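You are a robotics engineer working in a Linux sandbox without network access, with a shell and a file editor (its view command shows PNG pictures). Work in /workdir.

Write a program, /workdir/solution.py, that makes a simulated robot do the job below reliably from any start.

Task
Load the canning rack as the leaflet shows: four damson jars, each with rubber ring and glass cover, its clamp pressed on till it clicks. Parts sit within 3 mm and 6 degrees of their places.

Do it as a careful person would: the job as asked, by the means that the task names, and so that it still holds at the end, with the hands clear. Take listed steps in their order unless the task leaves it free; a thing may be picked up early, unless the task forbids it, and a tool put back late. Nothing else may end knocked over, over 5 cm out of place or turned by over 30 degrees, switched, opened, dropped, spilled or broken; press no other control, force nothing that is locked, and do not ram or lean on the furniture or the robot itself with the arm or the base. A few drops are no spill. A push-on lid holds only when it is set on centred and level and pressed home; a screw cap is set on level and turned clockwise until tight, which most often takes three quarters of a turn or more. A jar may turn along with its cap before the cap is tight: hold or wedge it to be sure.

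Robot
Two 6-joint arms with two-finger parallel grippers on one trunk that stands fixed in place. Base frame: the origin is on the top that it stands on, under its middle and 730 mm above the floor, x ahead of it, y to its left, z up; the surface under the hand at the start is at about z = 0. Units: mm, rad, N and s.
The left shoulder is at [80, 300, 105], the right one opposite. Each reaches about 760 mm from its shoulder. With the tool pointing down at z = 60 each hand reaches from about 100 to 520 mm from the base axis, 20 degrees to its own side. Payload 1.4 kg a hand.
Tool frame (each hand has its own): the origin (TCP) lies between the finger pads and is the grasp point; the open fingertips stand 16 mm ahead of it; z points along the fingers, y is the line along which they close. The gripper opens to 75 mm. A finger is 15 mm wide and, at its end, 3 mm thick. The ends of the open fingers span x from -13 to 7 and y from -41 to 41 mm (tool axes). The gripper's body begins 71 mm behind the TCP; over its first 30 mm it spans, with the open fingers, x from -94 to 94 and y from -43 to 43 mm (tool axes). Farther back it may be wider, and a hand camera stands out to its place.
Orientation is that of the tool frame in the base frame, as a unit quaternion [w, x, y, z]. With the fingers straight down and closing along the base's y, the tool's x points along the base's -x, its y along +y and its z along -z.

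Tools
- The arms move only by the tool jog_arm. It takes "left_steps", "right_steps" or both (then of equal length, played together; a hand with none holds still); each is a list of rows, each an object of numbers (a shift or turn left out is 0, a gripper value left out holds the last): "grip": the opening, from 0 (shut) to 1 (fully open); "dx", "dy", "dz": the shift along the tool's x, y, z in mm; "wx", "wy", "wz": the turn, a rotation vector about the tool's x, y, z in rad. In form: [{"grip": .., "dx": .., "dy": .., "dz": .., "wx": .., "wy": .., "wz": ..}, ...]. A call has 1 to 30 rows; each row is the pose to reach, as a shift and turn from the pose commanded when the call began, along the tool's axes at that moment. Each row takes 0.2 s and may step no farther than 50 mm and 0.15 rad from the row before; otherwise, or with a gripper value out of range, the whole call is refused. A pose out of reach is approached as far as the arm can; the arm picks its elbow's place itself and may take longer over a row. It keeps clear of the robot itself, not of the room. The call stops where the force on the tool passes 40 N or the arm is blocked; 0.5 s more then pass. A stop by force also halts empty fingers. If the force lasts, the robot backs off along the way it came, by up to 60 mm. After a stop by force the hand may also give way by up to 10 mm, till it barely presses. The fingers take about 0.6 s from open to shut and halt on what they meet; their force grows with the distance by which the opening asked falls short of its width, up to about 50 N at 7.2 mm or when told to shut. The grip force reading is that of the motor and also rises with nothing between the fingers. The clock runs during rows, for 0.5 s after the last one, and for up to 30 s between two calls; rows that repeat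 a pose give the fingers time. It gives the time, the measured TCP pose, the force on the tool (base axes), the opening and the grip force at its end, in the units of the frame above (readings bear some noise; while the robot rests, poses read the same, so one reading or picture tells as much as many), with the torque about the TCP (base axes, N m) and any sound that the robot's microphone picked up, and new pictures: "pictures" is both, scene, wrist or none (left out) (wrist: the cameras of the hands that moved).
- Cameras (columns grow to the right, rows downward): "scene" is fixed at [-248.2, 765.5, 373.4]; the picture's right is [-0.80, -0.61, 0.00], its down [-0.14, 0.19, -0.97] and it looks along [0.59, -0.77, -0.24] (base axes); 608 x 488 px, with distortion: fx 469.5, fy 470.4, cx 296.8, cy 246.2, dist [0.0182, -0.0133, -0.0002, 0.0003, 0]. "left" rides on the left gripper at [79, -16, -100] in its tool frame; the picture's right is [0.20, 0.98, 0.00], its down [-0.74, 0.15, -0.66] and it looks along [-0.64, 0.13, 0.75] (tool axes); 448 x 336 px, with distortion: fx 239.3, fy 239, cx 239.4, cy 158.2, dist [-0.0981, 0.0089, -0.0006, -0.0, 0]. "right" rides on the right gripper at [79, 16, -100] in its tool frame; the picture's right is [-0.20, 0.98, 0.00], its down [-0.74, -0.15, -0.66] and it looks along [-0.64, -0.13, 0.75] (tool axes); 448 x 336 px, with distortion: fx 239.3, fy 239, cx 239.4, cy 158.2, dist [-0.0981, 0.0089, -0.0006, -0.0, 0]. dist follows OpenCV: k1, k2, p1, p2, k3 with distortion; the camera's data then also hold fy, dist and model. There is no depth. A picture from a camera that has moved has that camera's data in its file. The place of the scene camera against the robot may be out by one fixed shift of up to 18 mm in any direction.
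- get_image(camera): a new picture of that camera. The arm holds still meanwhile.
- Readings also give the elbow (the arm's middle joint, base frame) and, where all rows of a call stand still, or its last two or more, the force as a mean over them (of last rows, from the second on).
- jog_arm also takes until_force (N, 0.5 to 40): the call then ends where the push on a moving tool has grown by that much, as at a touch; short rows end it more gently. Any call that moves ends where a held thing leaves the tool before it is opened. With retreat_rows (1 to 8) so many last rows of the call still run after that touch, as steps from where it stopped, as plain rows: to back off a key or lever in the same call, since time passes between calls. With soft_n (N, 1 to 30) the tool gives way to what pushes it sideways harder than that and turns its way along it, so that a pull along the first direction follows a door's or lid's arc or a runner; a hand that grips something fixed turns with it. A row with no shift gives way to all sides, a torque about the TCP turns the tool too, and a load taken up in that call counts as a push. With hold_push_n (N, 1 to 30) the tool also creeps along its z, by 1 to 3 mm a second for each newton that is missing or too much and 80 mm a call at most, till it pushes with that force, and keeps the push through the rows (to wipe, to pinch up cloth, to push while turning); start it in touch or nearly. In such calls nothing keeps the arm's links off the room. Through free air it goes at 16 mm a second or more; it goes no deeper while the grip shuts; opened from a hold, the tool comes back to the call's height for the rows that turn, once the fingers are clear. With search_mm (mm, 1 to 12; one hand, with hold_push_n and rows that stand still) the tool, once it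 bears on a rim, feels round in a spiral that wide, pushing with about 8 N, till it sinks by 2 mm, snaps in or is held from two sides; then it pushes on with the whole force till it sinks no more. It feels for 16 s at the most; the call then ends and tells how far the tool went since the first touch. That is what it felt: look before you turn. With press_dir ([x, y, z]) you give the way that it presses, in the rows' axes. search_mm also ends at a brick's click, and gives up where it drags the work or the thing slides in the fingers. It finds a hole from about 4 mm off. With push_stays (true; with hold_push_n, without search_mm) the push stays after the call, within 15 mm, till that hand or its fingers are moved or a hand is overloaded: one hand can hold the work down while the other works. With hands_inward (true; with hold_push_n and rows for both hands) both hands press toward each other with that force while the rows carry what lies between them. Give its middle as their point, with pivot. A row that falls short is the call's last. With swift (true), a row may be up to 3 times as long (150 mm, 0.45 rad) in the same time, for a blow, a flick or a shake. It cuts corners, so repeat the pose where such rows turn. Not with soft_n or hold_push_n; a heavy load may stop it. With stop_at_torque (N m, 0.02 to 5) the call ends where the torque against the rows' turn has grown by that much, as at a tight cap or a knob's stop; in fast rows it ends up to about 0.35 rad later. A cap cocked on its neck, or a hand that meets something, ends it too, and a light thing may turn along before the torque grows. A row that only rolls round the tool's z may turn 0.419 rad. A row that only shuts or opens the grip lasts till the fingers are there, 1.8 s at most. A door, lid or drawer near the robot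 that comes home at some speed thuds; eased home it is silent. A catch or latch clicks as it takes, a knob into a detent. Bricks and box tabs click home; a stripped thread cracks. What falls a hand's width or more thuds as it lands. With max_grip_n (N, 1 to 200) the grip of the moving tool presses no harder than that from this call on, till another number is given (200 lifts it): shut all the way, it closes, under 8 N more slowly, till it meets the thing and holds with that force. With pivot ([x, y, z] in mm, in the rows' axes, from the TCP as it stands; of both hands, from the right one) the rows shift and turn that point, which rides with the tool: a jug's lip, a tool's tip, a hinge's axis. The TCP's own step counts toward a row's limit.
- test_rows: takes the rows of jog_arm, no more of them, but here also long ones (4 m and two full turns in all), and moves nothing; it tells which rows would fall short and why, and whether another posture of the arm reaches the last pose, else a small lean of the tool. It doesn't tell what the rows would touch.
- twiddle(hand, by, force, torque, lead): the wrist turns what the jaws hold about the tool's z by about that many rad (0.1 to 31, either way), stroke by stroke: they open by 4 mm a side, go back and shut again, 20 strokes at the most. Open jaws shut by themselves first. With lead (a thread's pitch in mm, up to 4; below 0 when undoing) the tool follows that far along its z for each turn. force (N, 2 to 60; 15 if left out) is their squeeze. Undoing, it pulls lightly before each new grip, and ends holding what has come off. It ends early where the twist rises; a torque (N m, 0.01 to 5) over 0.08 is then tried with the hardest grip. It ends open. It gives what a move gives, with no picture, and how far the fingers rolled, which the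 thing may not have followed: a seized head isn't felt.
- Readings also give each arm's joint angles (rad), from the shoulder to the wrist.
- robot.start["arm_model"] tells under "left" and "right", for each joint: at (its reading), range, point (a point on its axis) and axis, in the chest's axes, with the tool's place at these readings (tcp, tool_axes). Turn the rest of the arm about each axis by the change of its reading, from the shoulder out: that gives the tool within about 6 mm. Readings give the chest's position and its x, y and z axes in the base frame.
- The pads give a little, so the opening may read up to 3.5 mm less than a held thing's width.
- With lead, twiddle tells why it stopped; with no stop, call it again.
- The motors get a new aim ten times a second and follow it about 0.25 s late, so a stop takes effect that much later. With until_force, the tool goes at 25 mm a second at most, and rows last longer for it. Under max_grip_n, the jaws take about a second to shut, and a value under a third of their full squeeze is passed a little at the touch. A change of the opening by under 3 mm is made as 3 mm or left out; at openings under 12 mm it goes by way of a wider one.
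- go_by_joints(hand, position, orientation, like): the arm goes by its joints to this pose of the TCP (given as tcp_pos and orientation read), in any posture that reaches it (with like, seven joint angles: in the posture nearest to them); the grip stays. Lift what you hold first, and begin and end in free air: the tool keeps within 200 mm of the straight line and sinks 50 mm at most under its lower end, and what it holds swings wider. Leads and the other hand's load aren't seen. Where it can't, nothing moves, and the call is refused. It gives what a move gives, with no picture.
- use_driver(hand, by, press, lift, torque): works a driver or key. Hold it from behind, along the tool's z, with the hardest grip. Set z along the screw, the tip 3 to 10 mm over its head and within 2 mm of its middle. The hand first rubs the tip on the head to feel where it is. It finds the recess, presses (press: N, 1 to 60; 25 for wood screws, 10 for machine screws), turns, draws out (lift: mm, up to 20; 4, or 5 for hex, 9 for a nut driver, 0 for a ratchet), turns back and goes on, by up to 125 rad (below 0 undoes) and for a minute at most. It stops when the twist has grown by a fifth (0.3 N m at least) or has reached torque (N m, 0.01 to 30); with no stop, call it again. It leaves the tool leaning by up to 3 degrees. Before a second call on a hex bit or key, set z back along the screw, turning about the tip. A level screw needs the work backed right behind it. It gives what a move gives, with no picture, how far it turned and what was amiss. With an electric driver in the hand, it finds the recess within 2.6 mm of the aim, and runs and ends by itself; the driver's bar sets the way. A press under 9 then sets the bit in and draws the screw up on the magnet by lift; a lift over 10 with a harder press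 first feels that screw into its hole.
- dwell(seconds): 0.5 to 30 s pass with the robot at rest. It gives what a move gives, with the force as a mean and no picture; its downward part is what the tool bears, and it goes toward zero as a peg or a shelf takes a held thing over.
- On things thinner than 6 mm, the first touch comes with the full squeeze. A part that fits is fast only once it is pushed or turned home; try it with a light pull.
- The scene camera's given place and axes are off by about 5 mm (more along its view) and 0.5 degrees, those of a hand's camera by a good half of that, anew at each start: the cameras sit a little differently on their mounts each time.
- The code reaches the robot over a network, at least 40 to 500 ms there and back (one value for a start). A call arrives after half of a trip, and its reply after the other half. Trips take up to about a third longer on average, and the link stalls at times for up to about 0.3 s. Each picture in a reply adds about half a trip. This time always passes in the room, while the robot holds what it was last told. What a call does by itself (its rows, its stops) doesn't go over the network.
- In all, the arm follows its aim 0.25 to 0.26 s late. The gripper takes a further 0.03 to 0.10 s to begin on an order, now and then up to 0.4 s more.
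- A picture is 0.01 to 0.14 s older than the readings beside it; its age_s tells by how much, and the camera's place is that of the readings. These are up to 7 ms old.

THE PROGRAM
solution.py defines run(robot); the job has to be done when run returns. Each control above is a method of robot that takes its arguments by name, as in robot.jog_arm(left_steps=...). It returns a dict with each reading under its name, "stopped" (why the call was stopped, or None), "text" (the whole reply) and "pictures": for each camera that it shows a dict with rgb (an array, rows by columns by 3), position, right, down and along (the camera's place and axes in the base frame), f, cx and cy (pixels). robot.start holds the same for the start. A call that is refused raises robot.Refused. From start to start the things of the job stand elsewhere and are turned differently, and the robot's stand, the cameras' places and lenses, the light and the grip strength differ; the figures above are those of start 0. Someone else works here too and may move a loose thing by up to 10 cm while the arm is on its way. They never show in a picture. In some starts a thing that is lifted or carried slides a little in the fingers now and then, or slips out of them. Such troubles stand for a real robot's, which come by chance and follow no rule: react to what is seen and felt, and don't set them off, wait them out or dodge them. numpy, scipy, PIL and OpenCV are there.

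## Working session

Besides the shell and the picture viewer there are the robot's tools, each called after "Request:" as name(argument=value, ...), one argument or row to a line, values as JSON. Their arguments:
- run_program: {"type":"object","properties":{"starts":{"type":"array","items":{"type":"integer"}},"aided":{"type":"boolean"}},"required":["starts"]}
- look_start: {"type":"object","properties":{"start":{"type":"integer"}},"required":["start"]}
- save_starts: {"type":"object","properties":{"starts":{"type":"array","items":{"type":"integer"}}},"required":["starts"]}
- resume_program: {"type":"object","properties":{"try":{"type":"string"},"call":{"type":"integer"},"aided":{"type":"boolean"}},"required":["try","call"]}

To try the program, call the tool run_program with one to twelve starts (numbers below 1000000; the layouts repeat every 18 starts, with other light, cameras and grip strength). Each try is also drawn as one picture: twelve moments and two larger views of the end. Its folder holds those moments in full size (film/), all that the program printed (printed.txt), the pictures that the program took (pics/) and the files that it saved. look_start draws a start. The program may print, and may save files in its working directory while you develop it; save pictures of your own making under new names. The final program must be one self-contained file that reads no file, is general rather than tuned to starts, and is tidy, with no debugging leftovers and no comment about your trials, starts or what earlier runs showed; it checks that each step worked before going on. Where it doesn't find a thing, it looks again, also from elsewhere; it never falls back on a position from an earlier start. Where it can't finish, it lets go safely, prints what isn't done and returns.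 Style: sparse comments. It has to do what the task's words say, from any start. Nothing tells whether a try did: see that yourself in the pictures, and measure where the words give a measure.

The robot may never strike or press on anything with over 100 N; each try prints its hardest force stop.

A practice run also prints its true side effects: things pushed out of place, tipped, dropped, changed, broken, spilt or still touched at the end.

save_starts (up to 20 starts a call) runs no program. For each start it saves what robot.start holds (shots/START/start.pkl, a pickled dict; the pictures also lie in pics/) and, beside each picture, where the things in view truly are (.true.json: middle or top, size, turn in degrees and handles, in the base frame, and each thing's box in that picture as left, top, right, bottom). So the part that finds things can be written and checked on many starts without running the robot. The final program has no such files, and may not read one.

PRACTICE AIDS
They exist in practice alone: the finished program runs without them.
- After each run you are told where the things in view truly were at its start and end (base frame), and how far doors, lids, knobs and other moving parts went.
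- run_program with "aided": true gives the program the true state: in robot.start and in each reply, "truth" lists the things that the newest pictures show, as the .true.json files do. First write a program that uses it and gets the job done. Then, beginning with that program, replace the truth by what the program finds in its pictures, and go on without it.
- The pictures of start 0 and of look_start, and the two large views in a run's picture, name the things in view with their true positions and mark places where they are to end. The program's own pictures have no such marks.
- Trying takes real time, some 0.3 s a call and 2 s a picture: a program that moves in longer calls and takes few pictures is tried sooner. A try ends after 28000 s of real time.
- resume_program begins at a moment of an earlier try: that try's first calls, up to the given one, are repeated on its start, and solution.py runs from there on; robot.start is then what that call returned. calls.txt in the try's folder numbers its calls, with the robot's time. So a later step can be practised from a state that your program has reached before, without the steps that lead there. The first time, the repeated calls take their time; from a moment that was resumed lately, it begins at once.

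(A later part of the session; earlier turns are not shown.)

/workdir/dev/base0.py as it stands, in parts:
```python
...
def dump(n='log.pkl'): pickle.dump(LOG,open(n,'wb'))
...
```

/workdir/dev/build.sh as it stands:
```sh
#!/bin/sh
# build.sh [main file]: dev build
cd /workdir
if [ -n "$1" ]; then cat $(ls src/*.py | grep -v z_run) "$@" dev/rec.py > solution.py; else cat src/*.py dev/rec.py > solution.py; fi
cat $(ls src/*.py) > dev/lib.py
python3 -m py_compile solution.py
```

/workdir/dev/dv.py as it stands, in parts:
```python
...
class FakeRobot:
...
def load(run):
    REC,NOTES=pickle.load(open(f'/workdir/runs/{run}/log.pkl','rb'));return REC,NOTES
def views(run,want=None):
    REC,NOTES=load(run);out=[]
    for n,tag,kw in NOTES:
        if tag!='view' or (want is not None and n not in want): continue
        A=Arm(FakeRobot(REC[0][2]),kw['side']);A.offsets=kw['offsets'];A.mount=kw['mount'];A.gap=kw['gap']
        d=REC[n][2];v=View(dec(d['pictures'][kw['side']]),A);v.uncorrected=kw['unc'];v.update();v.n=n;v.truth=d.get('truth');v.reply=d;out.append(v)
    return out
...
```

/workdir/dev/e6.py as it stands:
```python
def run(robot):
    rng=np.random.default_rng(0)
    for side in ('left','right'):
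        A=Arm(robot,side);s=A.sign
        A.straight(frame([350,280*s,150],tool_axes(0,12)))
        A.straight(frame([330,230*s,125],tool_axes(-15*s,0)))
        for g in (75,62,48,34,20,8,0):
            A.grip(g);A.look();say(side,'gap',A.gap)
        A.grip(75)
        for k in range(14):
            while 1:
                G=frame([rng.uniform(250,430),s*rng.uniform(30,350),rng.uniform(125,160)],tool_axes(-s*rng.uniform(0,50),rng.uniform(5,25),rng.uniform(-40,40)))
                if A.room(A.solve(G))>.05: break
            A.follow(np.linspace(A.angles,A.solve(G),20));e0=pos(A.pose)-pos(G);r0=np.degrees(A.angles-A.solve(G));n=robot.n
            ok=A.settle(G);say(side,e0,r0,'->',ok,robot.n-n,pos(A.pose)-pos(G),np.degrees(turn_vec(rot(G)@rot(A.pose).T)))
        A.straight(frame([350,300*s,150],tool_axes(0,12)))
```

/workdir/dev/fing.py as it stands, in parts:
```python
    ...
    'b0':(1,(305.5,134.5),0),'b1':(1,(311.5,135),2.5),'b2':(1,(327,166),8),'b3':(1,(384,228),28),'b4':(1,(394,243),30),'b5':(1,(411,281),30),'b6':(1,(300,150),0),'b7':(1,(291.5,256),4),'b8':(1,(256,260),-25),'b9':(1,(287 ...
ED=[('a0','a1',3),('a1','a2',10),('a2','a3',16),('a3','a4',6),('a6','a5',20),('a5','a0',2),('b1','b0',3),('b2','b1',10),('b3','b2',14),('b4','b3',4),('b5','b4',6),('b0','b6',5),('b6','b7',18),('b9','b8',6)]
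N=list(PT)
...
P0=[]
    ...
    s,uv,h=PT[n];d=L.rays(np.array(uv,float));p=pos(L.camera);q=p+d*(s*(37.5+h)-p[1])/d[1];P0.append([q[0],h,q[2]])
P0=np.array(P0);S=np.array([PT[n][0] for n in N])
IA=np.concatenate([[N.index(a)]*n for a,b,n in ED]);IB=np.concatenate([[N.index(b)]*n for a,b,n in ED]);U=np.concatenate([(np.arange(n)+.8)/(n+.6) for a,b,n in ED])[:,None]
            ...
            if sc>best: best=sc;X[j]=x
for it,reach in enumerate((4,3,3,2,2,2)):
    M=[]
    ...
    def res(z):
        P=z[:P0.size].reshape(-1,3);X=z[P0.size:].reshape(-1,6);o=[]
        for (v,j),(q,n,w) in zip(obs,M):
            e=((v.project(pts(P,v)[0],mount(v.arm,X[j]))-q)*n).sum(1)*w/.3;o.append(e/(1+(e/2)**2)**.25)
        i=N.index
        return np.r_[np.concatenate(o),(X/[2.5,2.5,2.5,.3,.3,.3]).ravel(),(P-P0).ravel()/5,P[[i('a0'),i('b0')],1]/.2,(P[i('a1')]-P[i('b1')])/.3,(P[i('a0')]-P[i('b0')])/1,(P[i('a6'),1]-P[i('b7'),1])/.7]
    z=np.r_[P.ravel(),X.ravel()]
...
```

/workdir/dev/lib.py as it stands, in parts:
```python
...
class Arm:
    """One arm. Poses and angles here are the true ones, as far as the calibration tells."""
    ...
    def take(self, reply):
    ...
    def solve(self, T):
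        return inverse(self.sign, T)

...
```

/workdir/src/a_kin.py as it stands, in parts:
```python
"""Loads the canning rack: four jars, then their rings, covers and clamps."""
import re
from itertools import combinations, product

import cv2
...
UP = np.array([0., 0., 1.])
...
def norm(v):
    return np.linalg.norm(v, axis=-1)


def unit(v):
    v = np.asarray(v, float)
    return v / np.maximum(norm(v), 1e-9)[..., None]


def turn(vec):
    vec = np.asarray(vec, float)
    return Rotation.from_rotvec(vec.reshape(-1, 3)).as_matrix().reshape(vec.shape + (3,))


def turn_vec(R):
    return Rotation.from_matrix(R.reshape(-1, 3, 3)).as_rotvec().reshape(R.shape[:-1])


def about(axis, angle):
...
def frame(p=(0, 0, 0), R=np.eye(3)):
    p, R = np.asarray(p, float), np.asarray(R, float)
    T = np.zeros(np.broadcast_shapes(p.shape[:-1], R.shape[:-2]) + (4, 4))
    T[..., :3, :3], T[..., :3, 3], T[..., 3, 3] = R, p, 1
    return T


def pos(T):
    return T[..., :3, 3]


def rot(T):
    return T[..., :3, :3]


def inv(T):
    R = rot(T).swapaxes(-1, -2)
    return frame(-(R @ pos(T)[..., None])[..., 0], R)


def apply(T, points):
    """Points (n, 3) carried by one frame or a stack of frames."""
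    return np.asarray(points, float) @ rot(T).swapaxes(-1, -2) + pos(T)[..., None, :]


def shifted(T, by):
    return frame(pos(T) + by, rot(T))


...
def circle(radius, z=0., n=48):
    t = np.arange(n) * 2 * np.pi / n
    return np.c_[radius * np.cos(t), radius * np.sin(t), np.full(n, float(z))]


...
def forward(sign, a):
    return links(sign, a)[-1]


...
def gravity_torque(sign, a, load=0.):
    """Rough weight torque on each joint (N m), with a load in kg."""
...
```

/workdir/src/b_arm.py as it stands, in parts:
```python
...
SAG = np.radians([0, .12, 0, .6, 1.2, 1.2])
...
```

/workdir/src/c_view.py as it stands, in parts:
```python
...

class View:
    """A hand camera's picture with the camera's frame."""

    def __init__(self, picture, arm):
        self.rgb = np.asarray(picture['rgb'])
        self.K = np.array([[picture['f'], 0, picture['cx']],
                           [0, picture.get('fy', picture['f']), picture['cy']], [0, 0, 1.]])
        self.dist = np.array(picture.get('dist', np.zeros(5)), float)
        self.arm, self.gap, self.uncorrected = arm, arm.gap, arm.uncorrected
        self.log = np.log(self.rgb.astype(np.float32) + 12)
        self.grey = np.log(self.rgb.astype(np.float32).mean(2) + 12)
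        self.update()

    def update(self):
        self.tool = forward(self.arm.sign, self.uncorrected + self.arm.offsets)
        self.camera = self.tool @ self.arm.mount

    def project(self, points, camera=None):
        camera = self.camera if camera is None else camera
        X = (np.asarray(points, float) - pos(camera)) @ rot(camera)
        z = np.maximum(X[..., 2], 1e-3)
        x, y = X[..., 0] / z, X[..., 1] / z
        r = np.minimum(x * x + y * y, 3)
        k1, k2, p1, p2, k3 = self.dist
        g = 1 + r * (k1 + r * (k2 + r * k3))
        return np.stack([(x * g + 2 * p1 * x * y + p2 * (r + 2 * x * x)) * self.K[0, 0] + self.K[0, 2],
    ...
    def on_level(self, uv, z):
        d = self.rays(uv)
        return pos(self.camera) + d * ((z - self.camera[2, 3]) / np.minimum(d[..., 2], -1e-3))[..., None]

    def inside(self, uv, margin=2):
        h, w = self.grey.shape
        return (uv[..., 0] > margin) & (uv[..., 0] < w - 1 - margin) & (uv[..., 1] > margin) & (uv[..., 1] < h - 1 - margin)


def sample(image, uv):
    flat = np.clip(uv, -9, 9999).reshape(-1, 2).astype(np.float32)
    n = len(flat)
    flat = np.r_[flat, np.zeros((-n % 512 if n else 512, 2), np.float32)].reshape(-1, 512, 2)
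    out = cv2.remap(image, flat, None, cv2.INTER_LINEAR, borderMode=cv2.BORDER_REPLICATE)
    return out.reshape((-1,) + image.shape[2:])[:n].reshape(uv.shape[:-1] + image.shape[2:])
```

View /workdir/v/a.png

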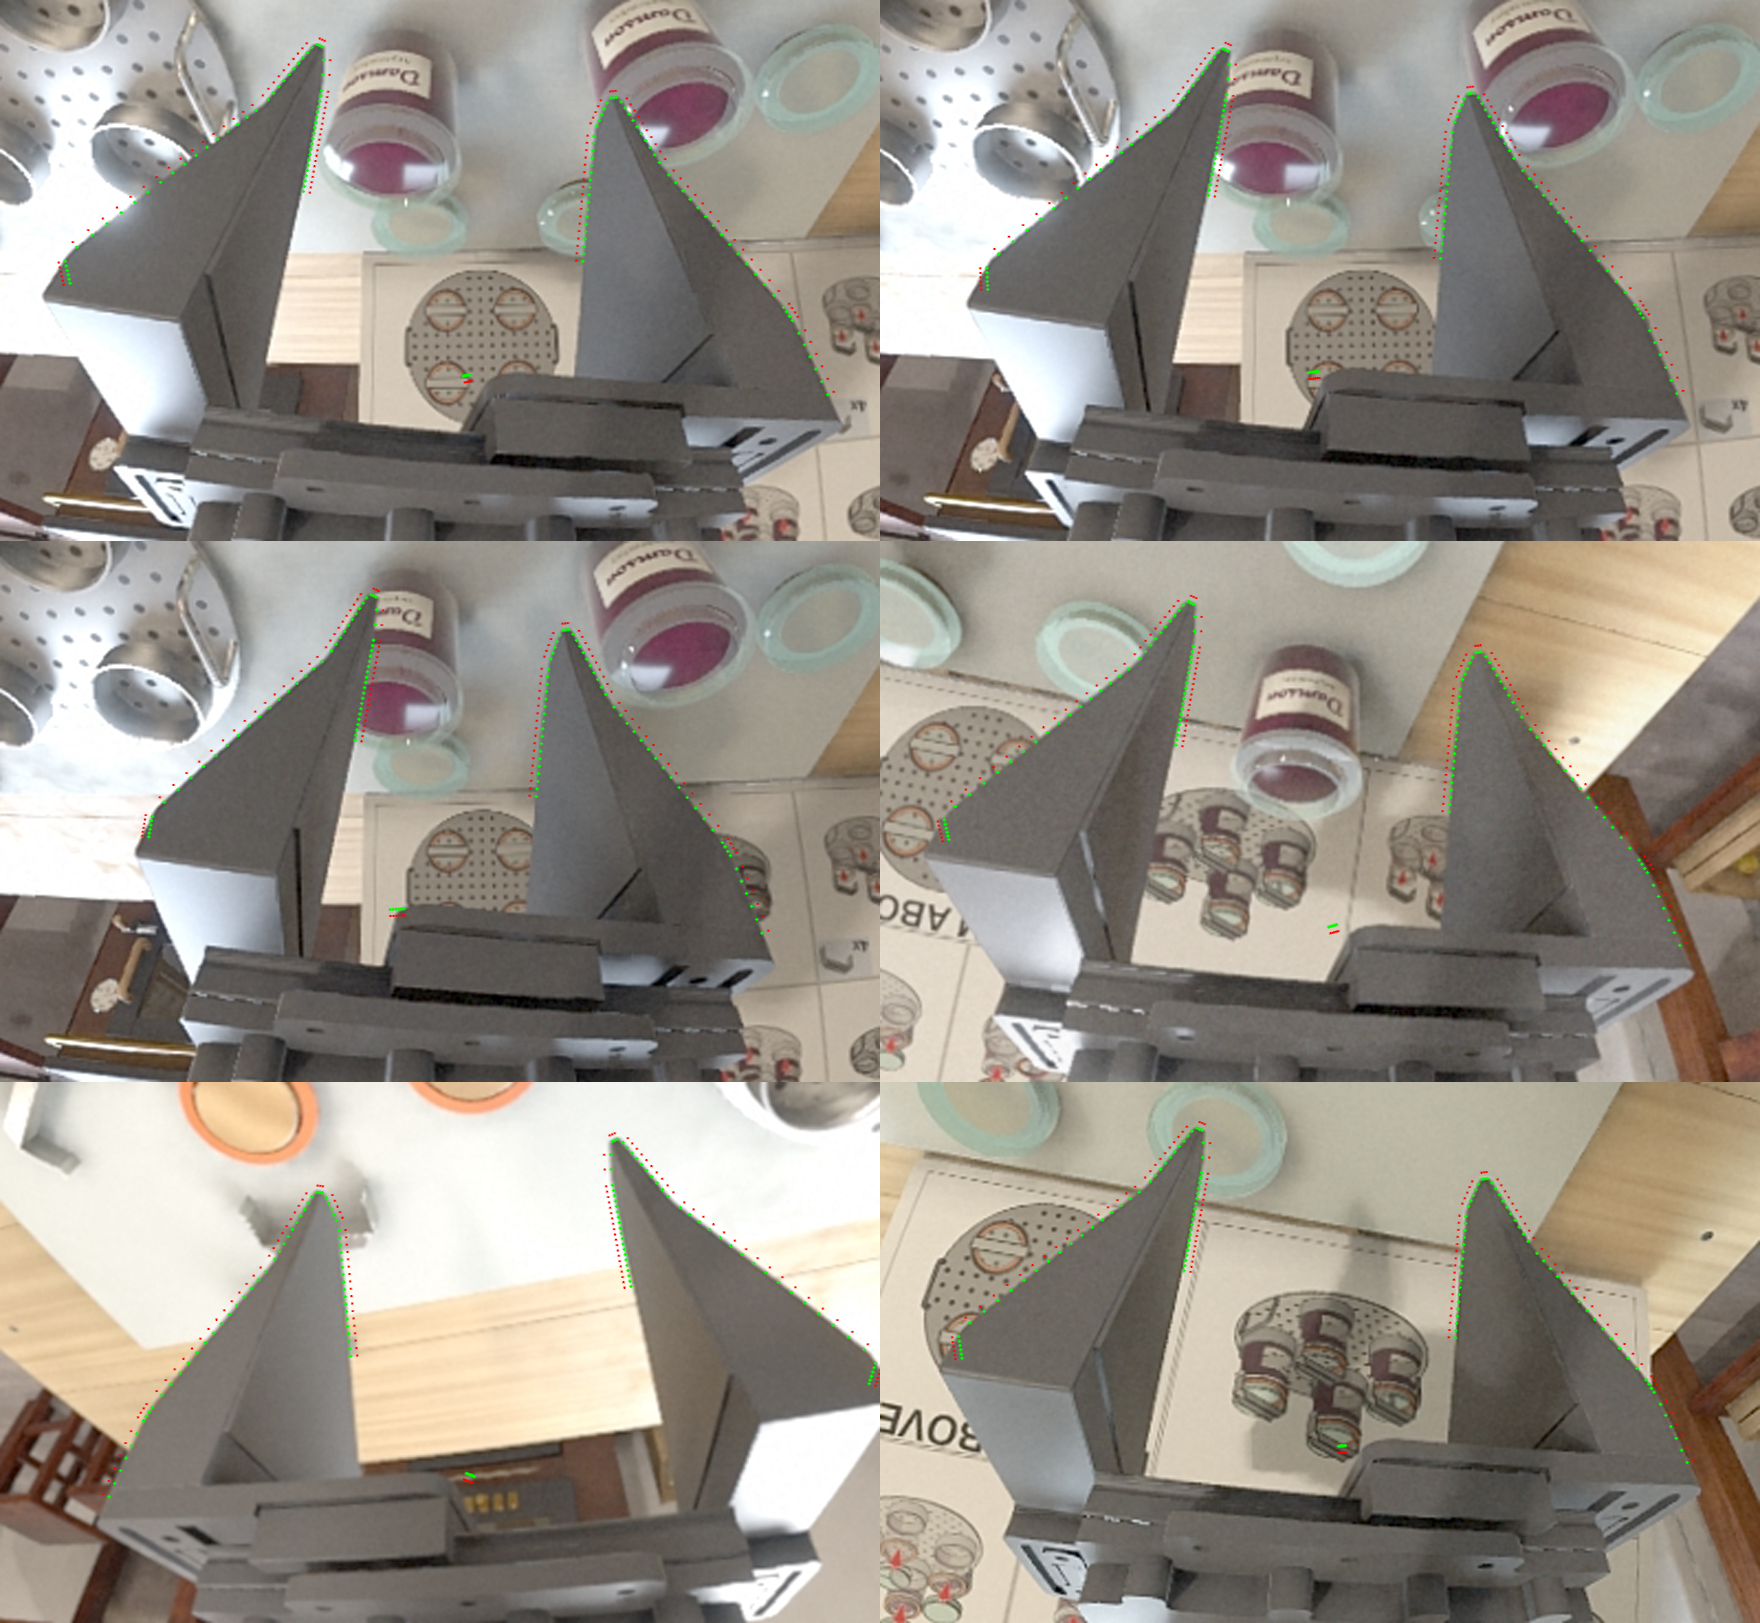

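```bash
cd /workdir && python3 - <<'E'
s=open('dev/fing.py').read()
s=s.replace("('b9','b8',6)]","('b8','b9',6)]")
s=s.replace("P0=np.array(P0);","""P0=np.array([[5.2,.1,15.5],[6,2.5,15.5],[6,7.3,-11.8],[6,24,-52],[6,25,-62],[-5.9,.1,15.3],[-58,3.5,-36],[0,0,0],[5.2,.1,15.5],[6,2.5,15.5],[6,7.3,-11.8],[6,22,-46.5],[6,23,-52],[6,24,-68],[-5.9,.1,15.3],[-56,3.5,-34],[6,-18,-65],[6,-9,-65]]);""")
s=s.replace("(P-P0).ravel()/5,","(P-P0).ravel()/5,(P-P0)[[i('a4'),i('a6'),i('b5'),i('b7')],2]/.05,(P-P0)[[i('b8'),i('b9')],1]/.05,(P[i('a5')]-P[i('b6')])/.3,(P[i('a2')]-P[i('b2')])/.3,(P[[i(n) for n in('a2','a3','a4','b3','b4','b5','b8','b9')],0]-6)/.5,")
s=s.replace("(4,3,3,2,2,2)","(4,4,3,3,2,2)")
open('dev/fing.py','w').write(s)
E
cd dev && time python3 fing.py
```

```text
0 1.0425580083819093 [-0.31 -0.13  0.27 -0.17  0.02 -0.1 ] [2.38 1.51 3.04 0.16 0.21 0.22]
1 0.9224158043218963 [-0.16 -0.19  0.38 -0.18  0.02 -0.12] [2.4  1.35 3.03 0.18 0.21 0.18]
2 0.7841388926586965 [-0.11 -0.15  0.33 -0.17  0.02 -0.11] [2.41 1.32 3.03 0.18 0.18 0.17]
3 0.7745193656756207 [-0.08 -0.14  0.3  -0.16  0.02 -0.11] [2.41 1.33 3.03 0.18 0.18 0.18]
4 0.7069651127120373 [-0.09 -0.13  0.32 -0.16  0.02 -0.11] [2.42 1.33 3.03 0.18 0.18 0.17]
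5 0.7026018161297531 [-0.05 -0.13  0.3  -0.16  0.02 -0.11] [2.41 1.32 3.03 0.18 0.18 0.18]
a0 [ 5.61  0.26 15.15] [ 5.2  0.1 15.5]
a1 [ 6.21  2.48 15.28] [ 6.   2.5 15.5]
a2 [  6.26   7.31 -11.98] [  6.    7.3 -11.8]
a3 [  5.94  25.1  -53.84] [  6.  24. -52.]
a4 [  6.08  25.   -62.  ] [  6.  25. -62.]
a5 [-7.16 -0.15 14.01] [-5.9  0.1 15.3]
a6 [-52.32   2.5  -36.  ] [-58.    3.5 -36. ]
a7 [ 0. -0.  0.] [0. 0. 0.]
b0 [ 5.27  0.07 15.42] [ 5.2  0.1 15.5]
b1 [ 6.34  2.35 15.2 ] [ 6.   2.5 15.5]
b2 [  6.39   7.11 -11.96] [  6.    7.3 -11.8]
b3 [  6.56  21.63 -46.96] [  6.   22.  -46.5]
b4 [  6.12  22.97 -50.88] [  6.  23. -52.]
b5 [  5.51  23.58 -68.  ] [  6.  24. -68.]
b6 [-6.78  0.06 14.55] [-5.9  0.1 15.3]
b7 [-54.93   3.98 -34.  ] [-56.    3.5 -34. ]
b8 [  6.42 -18.   -63.58] [  6. -18. -65.]
b9 [  6.24  -9.   -63.45] [  6.  -9. -65.]
[[-2.07 -0.52  0.69  0.23  0.02  0.14]
 [ 4.38 -1.48 -4.73 -0.36 -0.16 -0.13]
 [ 3.1   1.11  0.25 -0.02  0.11  0.16]
 [ 0.05 -0.75  2.59 -0.07  0.35  0.22]
 [ 0.5  -0.7  -2.75 -0.12 -0.01  0.03]
 [ 1.51 -1.2   1.91 -0.12  0.21 -0.19]]
real	0m13.009s
user	0m14.542s
sys	0m0.259s
```

View /workdir/v/a.png

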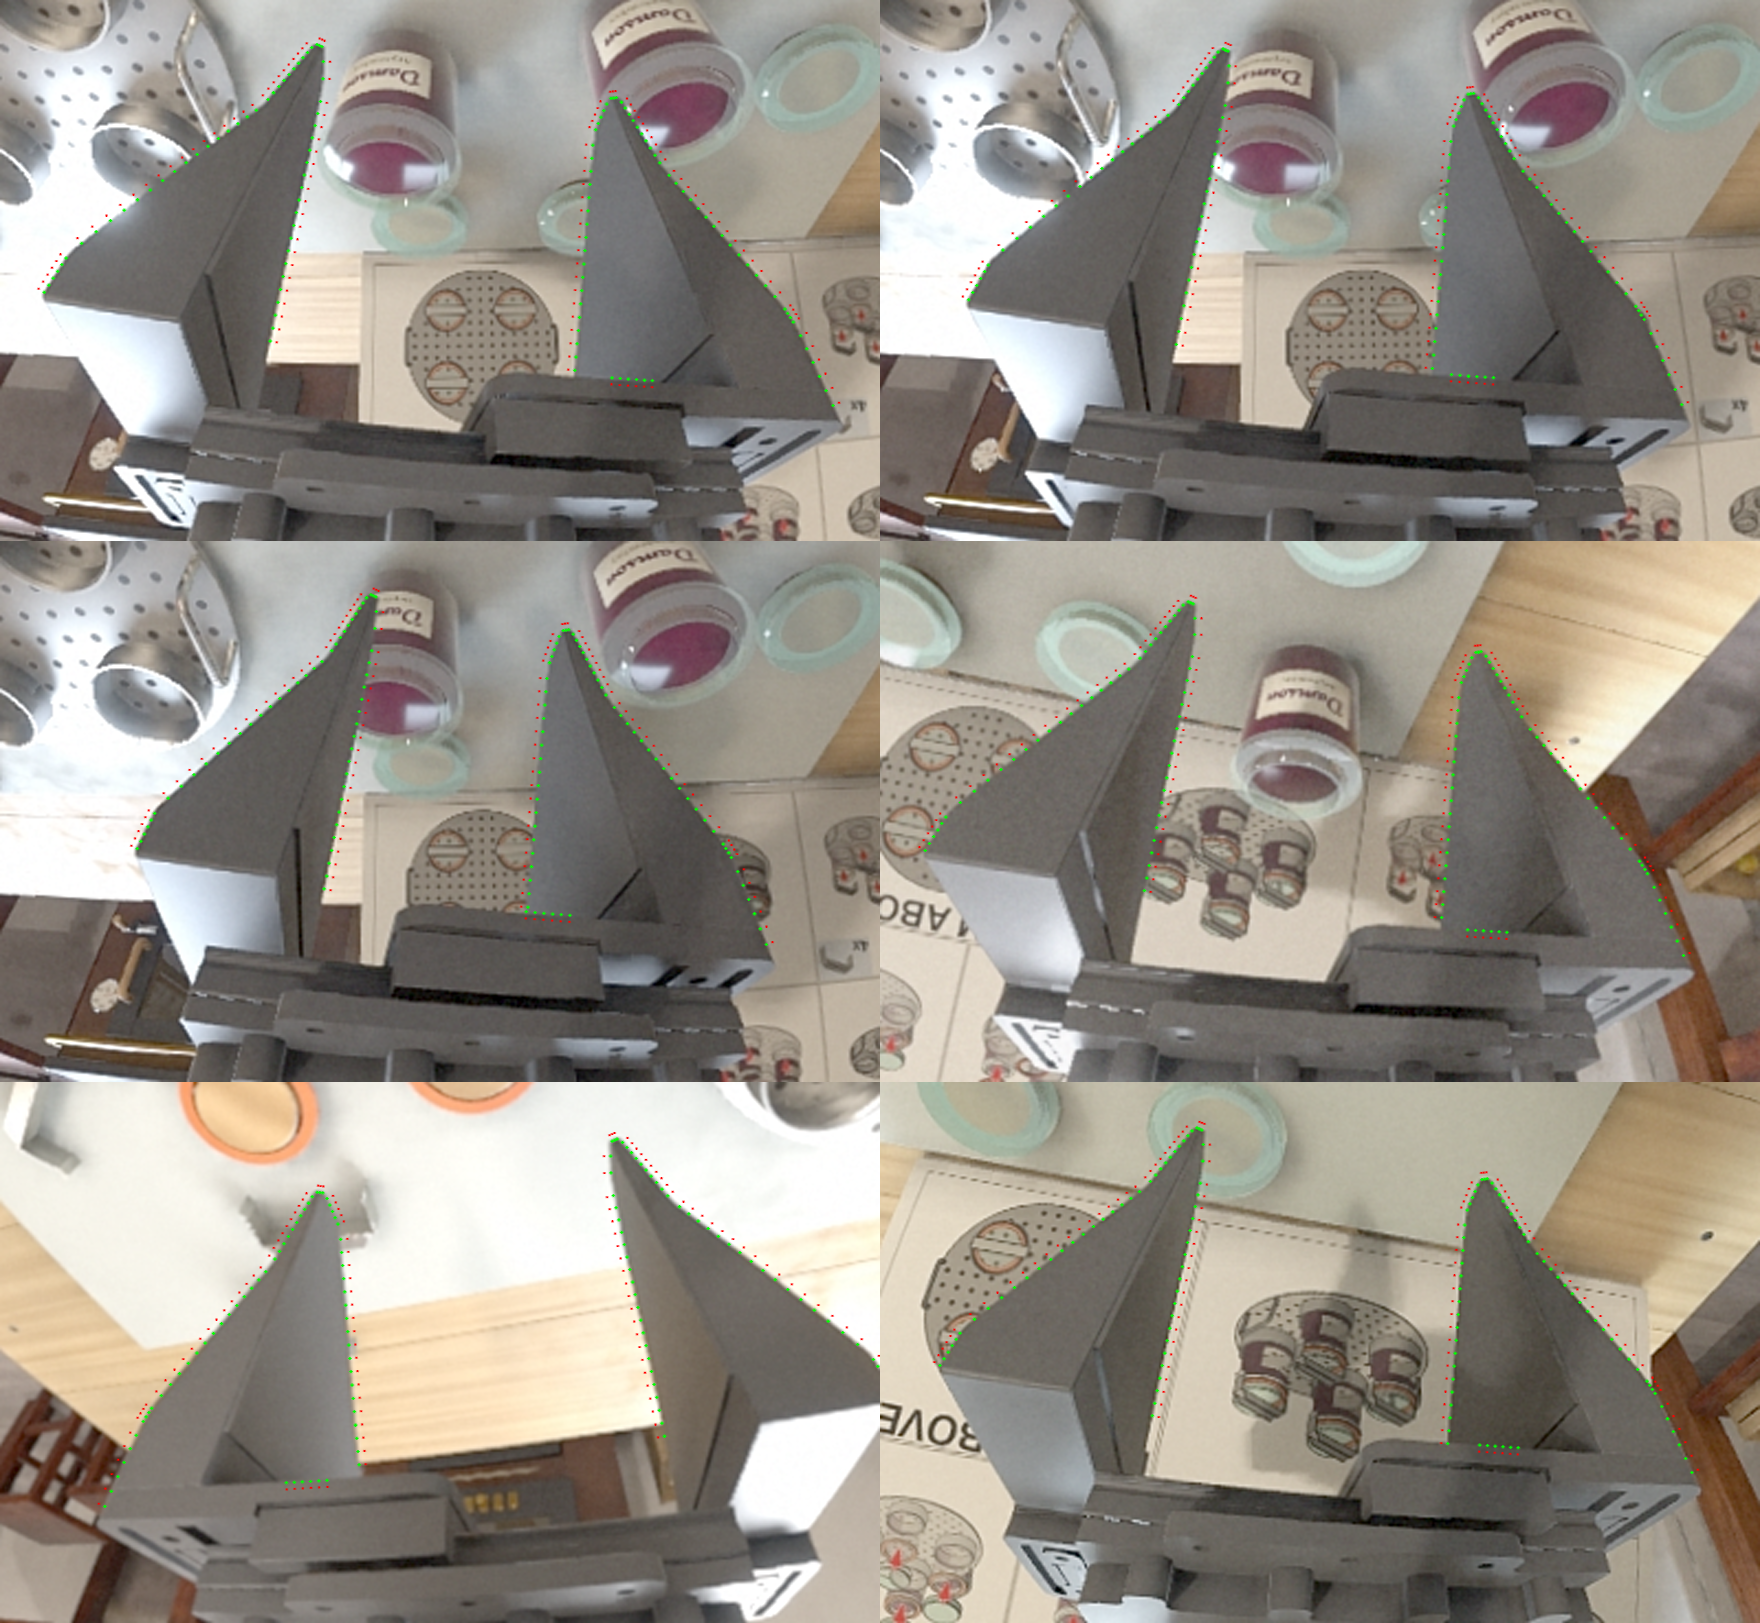

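```bash
cd /workdir && python3 - <<'E'
s=open('src/c_view.py').read()
s=s.replace('''        self.log = np.log(self.rgb.astype(np.float32) + 12)
        self.grey = np.log(self.rgb.astype(np.float32).mean(2) + 12)
        self.update()
''','''        self.update()

    @property
    def log(self):
        return np.log(self.rgb.astype(np.float32) + 16)
''')
s=s.replace('''        self.camera = self.tool @ self.arm.mount
''','''        self.camera = self.tool @ self.arm.mount
        self.free = np.zeros(self.rgb.shape[:2], np.uint8)
        self.free[3:246, 3:-3] = 1
        for side, k in product((-1, 1), (0, 1)):
            corners = finger_points(FINGER_SECTIONS[k:k + 2].reshape(-1, 3), side, self.gap)
            fine = np.linspace(corners[:, None], corners[None], 5).reshape(-1, 3)
            hull = cv2.convexHull(np.round(self.project(fine, self.arm.mount)).astype(np.int32))
            cv2.fillConvexPoly(self.free, hull, 0)
        self.free = cv2.erode(self.free, np.ones((3, 3), np.uint8))
''')
s=s[:s.index('    def inside(')]+'''    def open_at(self, uv):
        """Whether pixels show the room rather than the hand."""
        return sample(self.free, uv) > 0


'''+s[s.index('def sample('):]
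s=s.replace('''class View:''','''# Finger points: (tool x, distance outwards from the pad, tool z).
FINGER_SECTIONS = np.array([[[6.3, 0, 15.5], [6.3, 2.5, 15.5], [-6.5, 0, 15.5], [-6.5, 2.5, 15.5]],
                            [[6.3, 1, -12], [6.3, 7.3, -12], [-33, 1, -12], [-33, 4, -12]],
                            [[6.3, 3, -62], [6.3, 28.5, -62], [-78, 3, -62], [-60, 24, -62]]])
FINGER_OUTLINES = {-1: [[-52.3, 2.5, -36], [-7.2, -.15, 14], [5.6, .26, 15.15], [6.2, 2.5, 15.3], [6.3, 7.3, -12],
                        [5.9, 25.1, -53.8], [6.1, 25, -62]],
                   1: [[5.5, 23.6, -68], [6.1, 23, -50.9], [6.6, 21.6, -47], [6.4, 7.1, -12], [6.3, 2.35, 15.2],
                       [5.3, .07, 15.4], [-6.8, .06, 14.55], [-54.9, 4, -34]]}


def finger_points(points, side, gap):
    return (np.asarray(points, float) + [0, gap / 2, 0]) * [1, side, 1]


class View:''')
s+='''

# An outline is an array of rows: point, tangent and the colour step expected on crossing it
# from the tangent's right to its left in the picture (zero for a step of any kind).

ANY_STEP = np.zeros(3)
BRIGHTER = np.ones(3) / 3


def along_lines(corners, step=ANY_STEP, spacing=2.5):
    rows = []
    for a, b in zip(np.asarray(corners, float), np.asarray(corners, float)[1:]):
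        n = max(int(norm(b - a) / spacing), 2)
        u = (np.arange(n)[:, None] + .7) / (n + .4)
        rows.append(np.c_[a + u * (b - a), np.tile(np.r_[unit(b - a), step], (n, 1))])
    return np.concatenate(rows)


def along_circle(radius, z, step=ANY_STEP, n=64):
    p = circle(radius, z, n)
    return np.c_[p, unit(np.cross(UP, p)), np.tile(step, (n, 1))]


def place_outline(view, outline, T):
    """Pixels and unit normals of an outline."""
    uv = view.project(apply(T, outline[:, :3]))
    t = unit(view.project(apply(T, outline[:, :3] + .2 * outline[:, 3:6])) - uv)
    return uv, np.stack([t[..., 1], -t[..., 0]], -1)


def step_strength(change, expected):
    grey = change.mean(-1)
    size = np.sqrt(grey ** 2 + 3 * np.sum((change - grey[..., None]) ** 2, -1))
    return np.where(np.any(expected != 0, -1), np.sum(change * expected, -1), size)


def edge_score(view, outline, frames, blur=1., cap=.06):
    """Mean support, 0 to 1, that the picture gives an outline at each of many frames."""
    smooth = cv2.GaussianBlur(view.log, (0, 0), blur)
    gy, gx = np.gradient(smooth, axis=(0, 1))
    scores = []
    for part in np.array_split(frames, 1 + len(frames) * len(outline) // 200000):
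        uv, n = place_outline(view, outline, part)
        x, y = sample(gx, uv), sample(gy, uv)
        across = step_strength(x * n[..., :1] + y * n[..., 1:], outline[:, 6:])
        along = step_strength(x * n[..., 1:] - y * n[..., :1], ANY_STEP)
        seen = view.open_at(uv)
        scores.append((np.tanh((across - .7 * along) * blur / cap) * seen).sum(-1)
                      / np.maximum(seen.sum(-1), .5 * len(outline)))
    return np.concatenate(scores)


def nearest_edges(smooth, uv, normals, expected, reach):
    t = np.arange(-reach - 1, reach + 1.01, .5)
    profile = sample(smooth, uv[:, None] + normals[:, None] * t[:, None])
    g = step_strength(profile[:, 2:] - profile[:, :-2], expected[:, None])
    a, b, c, t = g[:, :-2], g[:, 1:-1], g[:, 2:], t[2:-2]
    merit = np.where((b >= a) & (b >= c) & (b > 0), np.tanh(b / .08) * np.exp(-.6 * (t / reach) ** 2), 0)
    rows, k = np.arange(len(uv)), merit.argmax(1)
    a, b, c = a[rows, k], b[rows, k], c[rows, k]
    offset = t[k] + .5 * np.clip((a - c) / (2 * (a - 2 * b + c) - 1e-9), -1, 1)
    return offset, np.where(merit[rows, k] > 0, np.tanh((b / .025) ** 2), 0)


def moved(T, x, pivot):
    """T shifted by x[:3] and turned by x[3:] (degrees) about the pivot."""
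    R = turn(np.radians(x[..., 3:]))
    return frame(pivot + x[..., :3] + R @ (pos(T) - pivot), R @ rot(T))


def fit_outline(views, outline_of, start, spread, reaches=(5, 3, 2, 1.5), pivot=None, guess=None):
    """Move a frame until its outline lies on the edges in the views.

    spread is a 6 x k matrix whose columns are the expected ways (mm, degrees) off from start.
    Returns the frame and the share of the outline that found an edge."""
    pivot = pos(start) if pivot is None else pivot
    spread = np.diag(spread) if np.ndim(spread) == 1 else spread
    smooth = [cv2.GaussianBlur(view.log, (0, 0), .7) for view in views]
    k = spread.shape[1]
    x = np.zeros(k) if guess is None else np.linalg.lstsq(spread, guess, rcond=None)[0]
    share = 0.
    for reach in reaches:
        frames = moved(start, np.r_[[x], x + .01 * np.eye(k)] @ spread.T, pivot)
        slopes, offsets, weights, total = [], [], [], 0
        for view, image in zip(views, smooth):
            outline = outline_of(view, frames[0])
            total += len(outline)
            uv, n = place_outline(view, outline, frames)
            seen = view.open_at(uv[0])
            offset, weight = nearest_edges(image, uv[0, seen], n[0, seen], outline[seen, 6:], reach)
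            slopes.append(np.sum((uv[1:] - uv[0]) * n[0], -1).T[seen] / .01)
            offsets.append(offset)
            weights.append(weight)
        J, offset, weight = map(np.concatenate, (slopes, offsets, weights))
        d = np.zeros(k)
        for scale in np.array([1, .6, .4, .3, .3]) * reach:
            w = weight / (1 + ((J @ d - offset) / scale) ** 2) ** 2
            d = np.linalg.solve(J.T @ (J * w[:, None]) + np.eye(k), J.T @ (w * offset) - x)
        x = x + d
        share = np.sum(weight / (1 + ((J @ d - offset) / .8) ** 4)) / max(len(offset), .4 * total, 1)
    return moved(start, spread @ x, pivot), share


def find_mount(views):
    """The camera's place on the hand, from the open fingers in several pictures."""
    view = copy(views[0])
    arm = view.arm
    view.rgb = np.mean([v.rgb for v in views], 0)
    view.camera, view.free = arm.nominal_mount, np.ones_like(view.free)
    outline = np.concatenate([along_lines(finger_points(corners, side * arm.sign, view.gap), arm.sign * BRIGHTER)
                              for side, corners in FINGER_OUTLINES.items()])
    steps = np.arange(-8, 8.1)
    shifts = np.array(list(product(steps, steps, steps[::2]))) @ rot(view.camera).T
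    best = shifts[edge_score(view, outline, frame(shifts), 1.5, .15).argmax()]
    T, share = fit_outline([view], lambda *_: outline, frame(), [3, 3, 3, .25, .25, .25], (4, 3, 2, 2),
                           pos(view.camera), np.r_[best, 0, 0, 0])
    return inv(T) @ arm.nominal_mount, share
'''
open('src/c_view.py','w').write(s)
s=open('src/a_kin.py').read()
s=s.replace("import re\n","import re\nfrom copy import copy\n")
open('src/a_kin.py','w').write(s)
E
cat > src/d_rack.py <<'E'


# ----------------------------------------------------------------- the rack
# Its frame lies on the plate's middle with the handles along y.

BOARD_Z = 12.
PLATE_Z = 16.
PLATE_RADIUS = 112.
HOLE_PITCH = 16.58
CUP_RADIUS, CUP_HEIGHT = 30.3, 17.
CUPS = np.array([[x, y, 0] for x in (52.6, -52.6) for y in (52.6, -52.6)])
RACK_OUTLINE = np.concatenate([along_circle(PLATE_RADIUS, 0, n=200)]
                              + [along_circle(CUP_RADIUS + 1.5, CUP_HEIGHT, n=60) + np.r_[c, np.zeros(6)] for c in CUPS])


def plate_holes(view, middle, half):
    """Dark dots on the plate's level around a place."""
    g = np.arange(-half, half, .75)
    X, Y = np.meshgrid(g + middle[0], g + middle[1], indexing='ij')
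    uv = view.project(np.stack([X, Y, np.full_like(X, PLATE_Z)], -1))
    s = 2 / .75
    gx, gy = np.gradient(cv2.GaussianBlur(sample(view.log.mean(2), uv), (0, 0), s))
    (xx, xy), yy = np.gradient(gx), np.gradient(gy, axis=1)
    both = (xx + yy) * s * s
    low = both / 2 - np.sqrt(((xx - yy) / 2) ** 2 + xy ** 2) * s * s
    peak = (low == ndimage.maximum_filter(low, 11)) & (low > .008) & (low > .31 * both) & view.open_at(uv)
    i, j = np.array(np.nonzero(peak[1:-1, 1:-1])) + 1

    def finer(a, b, c):
        return .75 * np.clip((a - c) / (2 * (a - 2 * b + c) - 1e-12), -1, 1)

    return np.c_[X[i, j] + finer(both[i - 1, j], both[i, j], both[i + 1, j]),
                 Y[i, j] + finer(both[i, j - 1], both[i, j], both[i, j + 1])]


def square_lattice(dots):
    """The most dots that lie on a square lattice, and their places in it."""
    best = (np.zeros((0, 2)), np.zeros((0, 2)))
    whole = np.c_[dots, np.ones(len(dots))]
    done = np.zeros(len(dots), bool)
    for seed, dot in enumerate(dots):
        near = (dots - dot)[np.abs(norm(dots - dot) - HOLE_PITCH) < 3.5]
        if done[seed] or len(near) < 3:
            continue
        R = about(2, np.angle(np.sum(np.exp(4j * np.arctan2(near[:, 1], near[:, 0])))) / 4)[:2, :2]
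        ij = np.round(near @ R / HOLE_PITCH)
        good = (np.abs(ij).sum(1) == 1) & (norm(near @ R - ij * HOLE_PITCH) < 4)
        if good.sum() < 3 or np.linalg.matrix_rank(ij[good]) < 2:
            continue
        H = np.linalg.inv(np.r_[np.c_[np.linalg.lstsq(ij[good], near[good], rcond=None)[0].T, dot], [[0, 0, 1]]])
        for radius in (2.5, 4, 6, 9, 13):
            u = whole @ H.T
            u = u[:, :2] / u[:, 2:]
            ij = np.round(u)
            good = (norm(u - ij) < (.14 if radius < 9 else .08)) & (norm(ij) < radius)
            if good.sum() < 6:
                break
            if radius < 4 or good.sum() < 14:
                H = np.r_[np.linalg.lstsq(whole[good], ij[good], rcond=None)[0].T, [[0, 0, 1]]]
            else:
                H = cv2.findHomography(dots[good], ij[good], 0)[0]
            if H is None:
                break
        else:
            done |= good & (good.sum() > 40)
            if good.sum() > len(best[0]):
                best = (dots[good], ij[good])
    return best


def plate_pose(view, points, uv, start):
    fit = least_squares(lambda x: (view.project(apply(moved(start, x, pos(start)), points)) - uv).ravel(),
                        np.zeros(6), loss='soft_l1', f_scale=.3)
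    return moved(start, fit.x, pos(start)), np.sqrt(np.mean(fit.fun ** 2))


def sight_rack(view, expected=None):
    """The rack's frame as this view has it (turned by some quarter turns, if not expected), or None."""
    if expected is None:
        dots = plate_holes(view, view.on_level(np.array([224., 90.]), PLATE_Z), 260)
    else:
        dots = plate_holes(view, pos(expected), 160)
    dots, ij = square_lattice(dots)
    if len(dots) < 25 or np.ptp(ij, axis=0).min() < 5:
        return None
    ij = ij - np.round(ij.mean(0))
    points = np.c_[ij * HOLE_PITCH, np.zeros(len(ij))]
    A = np.linalg.lstsq(np.c_[points[:, :2], np.ones(len(ij))], dots, rcond=None)[0]
    start = frame(np.r_[A[2], PLATE_Z], about(2, np.arctan2(A[0, 1] - A[1, 0], A[0, 0] + A[1, 1])))
    T, error = plate_pose(view, points, view.project(np.c_[dots, np.full(len(dots), PLATE_Z)]), start)
    shifts = np.array(list(product(range(-5, 6), range(-5, 6), [0])))
    outside = np.sum(norm(ij - shifts[:, None, :2]) > 6.3, 1)
    frames = T @ frame(shifts * HOLE_PITCH)
    scores = edge_score(view, RACK_OUTLINE, frames) - .03 * outside
    first, second = np.argsort(-scores)[:2]
    if error > .6 or scores[first] < scores[second] + .08:
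        return None
    T = frames[first]
    if expected is not None:
        T = max((T @ frame(R=about(2, k * np.pi / 2)) for k in range(4)), key=lambda F: F[:3, 0] @ expected[:3, 0])
    return T


def calibrate(arms, sightings, rack):
    """Fit the joints' zero errors and the rack's frame to (view, rack in camera) pairs."""
    groups = [(arm, [(view.uncorrected, seen) for view, seen in sightings if view.arm is arm]) for arm in arms]
    groups = [(arm, np.array([p[0] for p in pairs]), np.array([p[1] for p in pairs])) for arm, pairs in groups if pairs]
    heading = np.arctan2(rack[1, 0], rack[0, 0])

    def rack_at(x):
        return frame([rack[0, 3] + x[0], rack[1, 3] + x[1], PLATE_Z], about(2, heading + np.radians(x[2])))

    def misses(x):
        rows = []
        for (arm, angles, seen), offsets in zip(groups, x[3:].reshape(-1, 6)):
            off = inv(rack_at(x)) @ forward(arm.sign, angles + np.radians(offsets)) @ arm.mount @ seen
            rows.append(np.c_[pos(off), 4 * np.degrees(turn_vec(rot(off)))].ravel())
        return np.concatenate(rows + [x[3:] / 2.5, x[:3] / 50])

    fit = least_squares(misses, np.zeros(3 + 6 * len(groups)), loss='soft_l1', f_scale=2.)
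    for (arm, _, _), offsets in zip(groups, fit.x[3:].reshape(-1, 6)):
        arm.offsets = np.radians(offsets)
    return rack_at(fit.x), np.sqrt(np.mean(fit.fun ** 2))
E
sed -i 's/^cat \$(ls src.*lib.py/cat src\/*.py > dev\/lib.py/' dev/build.sh; dev/build.sh dev/e6.py
cat > dev/t.py <<'E'
from dv import *
import time
N,P,X=pickle.load(open('../v/fing.pkl','rb'))
D={}
for n in ('1','19','0','2'):
    L=[e for e in pickle.load(open(f'../runs/005_start{n}/log.pkl','rb')) if e['d']['pictures']]
    arms={s:Arm(FakeRobot(L[0]['d']),s) for s in('left','right')};V=[]
    for e in L:
        A=arms[e['h']];A.take(e['d']);v=View(e['d']['pictures'][e['h']],A);v.pic=e['d']['pictures'][e['h']];v.read=A.read;v.play=A.play;V.append(v)
    for s,A in arms.items():
        vs=[v for v in V if v.arm is A];A.mount,sh=find_mount(vs);m=lambda M:np.r_[pos(M)-pos(A.nominal_mount),np.degrees(turn_vec(rot(M)@rot(A.nominal_mount).T))]
        print(n,s,m(A.mount),round(sh,2),m(find_mount(vs[:3])[0]))
    S=[];rack=None;t=time.time()
    for v in V:
        v.update();T=sight_rack(v,rack)
        if T is None: continue
        if rack is None: rack=T
        S.append((v,inv(v.camera)@T))
    rack,e=calibrate(list(arms.values()),S,rack);print(len(S),pos(rack),rot(rack)[1,0],e,[np.degrees(a.offsets) for a in arms.values()],time.time()-t)
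    D[n]=[(v.arm.sign,v.read,v.play,v.arm.mount,v.arm.nominal_mount,seen,np.array(v.pic['position'])) for v,seen in S]
pickle.dump(D,open('../v/cal2.pkl','wb'))
E
cd dev && python3 t.py
```

```text
1 left [ 0.7  -5.63 -1.95  0.09 -0.03  0.03] 0.13 [ 3.47 -4.61 -6.82 -0.06 -0.02  0.03]
1 right [ 0.21  5.44 -0.03 -0.04  0.01 -0.08] 0.07 [ 1.7   8.26  4.09 -0.03  0.08 -0.14]
32 [334.46 -43.86  16.  ] 0.01022447543518855 1.2472358278652758 [array([ 1.8 , -1.72,  1.52, -0.91, -0.52, -1.35]), array([-0.1 , -1.68,  1.44, -3.77,  0.71, -0.85])] 1.304051160812378
19 left [ 1.86 -3.96 -3.49 -0.01 -0.01  0.06] 0.14 [ 2.8  -4.41 -4.96  0.07 -0.04  0.01]
19 right [ 0.43  6.08  0.2  -0.06  0.01 -0.08] 0.09 [-0.64  5.22  5.94 -0.1   0.11 -0.07]
32 [335.46 -42.52  16.  ] 0.011965190816856267 1.322635503023586 [array([ 1.85, -1.2 ,  1.81, -1.83, -0.65, -1.62]), array([-0.23, -1.99,  0.63, -2.51,  0.92, -0.56])] 1.3248450756072998
0 left [-4.22 -6.88  2.33  0.09  0.04  0.09] 0.06 [ 9.7   1.32 -0.97  0.01  0.06 -0.09]
0 right [-1.11  5.02  6.53 -0.07  0.1  -0.05] 0.08 [-0.67  5.31  3.87 -0.09  0.04 -0.05]
32 [ 384.88 -112.18   16.  ] -0.036846949291263247 1.6051721353968356 [array([-0.43, -1.77,  1.67, -3.92, -0.75,  0.31]), array([-2.94, -1.69,  0.47,  0.29, -1.07, -2.19])] 1.2191267013549805
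2 left [ 8.75 -6.81  2.07  0.08  0.11  0.05] 0.08 [ 8.11 -6.86 -1.1   0.04  0.08  0.05]
2 right [-1.78  6.09  1.97 -0.05  0.03 -0.12] 0.08 [ 1.21  7.78 -1.88 -0.14 -0.02 -0.05]
32 [378.65   1.63  16.  ] 0.0014896543953927183 2.2953804712086012 [array([-0.5 , -0.82, -0.77, -1.82,  1.56,  1.63]), array([-0.42, -2.84,  2.06, -0.1 , -1.72, -3.5 ])] 1.2414605617523193
```

```bash
cd /workdir && sed -i 's/view.gap), arm.sign \* BRIGHTER)/view.gap), -arm.sign * BRIGHTER)/' src/c_view.py && dev/build.sh dev/e6.py && cd dev && python3 t.py && cat > cal2.py <<'E'
from dv import *
D=pickle.load(open('../v/cal2.pkl','rb'));C={'1':(327,-50),'19':(327,-50),'0':(377,-100),'2':(377,0)}
def fit(use):
    names=dict(sag=6,play=6,z=1,scale=1,mnt=6,given=1,own=0,tilt=2,link=3);
    def res(x,raw=False):
        g={};k=0
        for n,m in names.items(): g[n]=x[k:k+m]*(n in use);k+=m
        O=[];P=[x[:k]/5]
        for n,L in D.items():
            for s in(1,-1):
                l=[d for d in L if d[0]==s];read=np.array([d[1] for d in l]);play=np.array([d[2] for d in l]);seen=np.array([d[5] for d in l]);m=l[0][3]
                off=x[k:k+6];own=x[k+6:k+12]*('own' in use);P+=[off/2.5,x[k+6:k+12]/[1,1,1,.2,.2,.2]];k+=12
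                t=gravity_torque(s,read);a=read+play*(1+g['play'])+(SAG+np.radians(g['sag']))*t+np.radians(off)
                mm=moved(m,g['mnt']*[1,s,1,s,1,s]+own,pos(m));T=forward(s,a)@mm
                T=shifted(T,g['given']*(np.array([d[6] for d in l])-pos(forward(s,read)@l[0][4])))
                sn=seen.copy();sn[:,:3,3]*=1+g['scale']/100
                o=inv(frame([*C[n],16+g['z'].sum()]))@T@sn;O.append(np.c_[pos(o),4*np.degrees(turn_vec(rot(o)))])
        O=np.concatenate(O)
        return (O,g) if raw else np.r_[O.ravel(),np.concatenate(P)]
    r=least_squares(res,np.zeros(sum(names.values())+96),max_nfev=6);O,g=res(r.x,True)
    print(use,'rms',np.sqrt((O**2).mean(0))/[1,1,1,4,4,4],{n:g[n] for n in use.split()});return r.x,O
for u in ('z','z own','z given','z scale','z mnt','z sag','z play','z sag play scale mnt given'): x,O=fit(u)
print(x[-96:].reshape(8,12)[:,:6])
E
python3 cal2.py
```

```text
1 left [ 0.62 -0.7  -3.14 -0.1  -0.01  0.04] 0.95 [ 0.74 -0.57 -3.04 -0.03 -0.07  0.04]
1 right [ 1.54 -0.88  2.38 -0.06  0.03 -0.04] 0.94 [ 1.51 -0.93  2.18 -0.12  0.07 -0.04]
32 [335.7  -44.67  16.  ] 0.01520485821410003 0.5184942400304455 [array([ 1.22, -1.32,  1.21, -1.05, -0.52, -0.5 ]), array([ 0.59, -1.56,  0.66, -3.14,  0.64, -1.2 ])] 1.258861780166626
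19 left [-0.21 -0.13  0.74 -0.16 -0.05  0.13] 0.94 [ 0.02  0.02  0.63 -0.05 -0.13  0.13]
19 right [ 3.51 -0.68 -3.71 -0.12  0.07  0.02] 0.91 [ 3.51 -0.57 -3.75 -0.08  0.09  0.03]
32 [335.44 -44.99  16.  ] 0.014767959076315578 0.5392916410688704 [array([ 1.18, -1.41,  1.3 , -1.12, -0.59, -0.75]), array([ 0.55, -1.55,  0.69, -3.04,  0.73, -1.06])] 1.3196871280670166
0 left [ 2.93  0.55  0.21 -0.14  0.17 -0.02] 0.86 [ 2.9   0.5   0.33 -0.17  0.15 -0.03]
0 right [ 0.33 -1.33  2.79 -0.26  0.13  0.08] 0.91 [ 0.38 -1.37  2.62 -0.27  0.15  0.06]
32 [ 381.96 -110.39   16.  ] -0.031211060639414225 0.6075076449164265 [array([-1.46, -0.76, -0.1 , -3.44, -0.44,  1.44]), array([-1.41, -1.78,  1.38, -0.57, -1.44, -3.23])] 1.2232730388641357
2 left [-2.13 -0.87  0.66  0.19  0.01 -0.  ] 0.94 [-2.1  -0.79  0.67  0.22  0.02  0.02]
2 right [ 3.9  -1.   -4.87 -0.22 -0.04  0.01] 0.94 [ 3.91 -0.96 -4.64 -0.22 -0.06  0.04]
32 [382.14  -6.2   16.  ] -0.014958555118229805 0.7329906048757177 [array([-1.6 , -1.06,  0.54, -2.75,  1.65,  1.76]), array([-0.56, -1.84,  1.97, -0.9 , -2.03, -4.17])] 1.213386058807373
z rms [1.17 1.01 1.22 0.23 0.17 0.12] {'z': array([5.45])}
z own rms [0.93 0.86 1.04 0.22 0.16 0.12] {'z': array([6.1]), 'own': array([], dtype=float64)}
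z given rms [1.17 1.03 1.18 0.23 0.17 0.12] {'z': array([5.23]), 'given': array([1.21])}
z scale rms [0.93 1.07 1.1  0.23 0.16 0.12] {'z': array([7.05]), 'scale': array([-1.09])}
z mnt rms [0.85 1.01 1.06 0.22 0.16 0.12] {'z': array([9.42]), 'mnt': array([ 0.61, -5.07, -4.03, -0.2 , -0.16, -1.58])}
z sag rms [0.99 1.01 1.17 0.27 0.16 0.13] {'z': array([5.72]), 'sag': array([ 0.  ,  0.02, -0.01,  0.18,  0.82, -1.52])}
z play rms [1.02 0.95 1.23 0.24 0.16 0.13] {'z': array([4.71]), 'play': array([-0.39, -0.  ,  0.  , -0.49,  0.15, -0.06])}
z sag play scale mnt given rms [0.74 1.   1.   0.2  0.16 0.12] {'z': array([7.62]), 'sag': array([ 0.  , -0.04, -0.1 , -0.26, -0.52,  0.86]), 'play': array([-0.24,  0.  ,  0.  , -0.54,  0.04, -0.1 ]), 'scale': array([-1.08]), 'mnt': array([-0.29, -4.81, -2.35, -0.18, -0.17, -1.59]), 'given': array([1.23])}
[[ 0.07 -0.34  0.41 -0.11 -0.58 -1.83]
 [ 0.79 -2.71  1.85 -2.1   0.47 -0.58]
 [ 0.12 -0.87  1.03 -0.26 -0.67 -2.15]
 [ 0.86 -2.41  1.62 -2.05  0.55 -0.52]
 [-1.39 -1.86  1.96 -3.18  0.08  1.36]
 [ 0.04 -0.8   0.42  0.49 -1.25 -1.32]
 [-1.14 -1.64  1.71 -2.19  1.6   0.54]
 [ 0.14 -0.68  0.81  0.21 -1.86 -2.43]]
```

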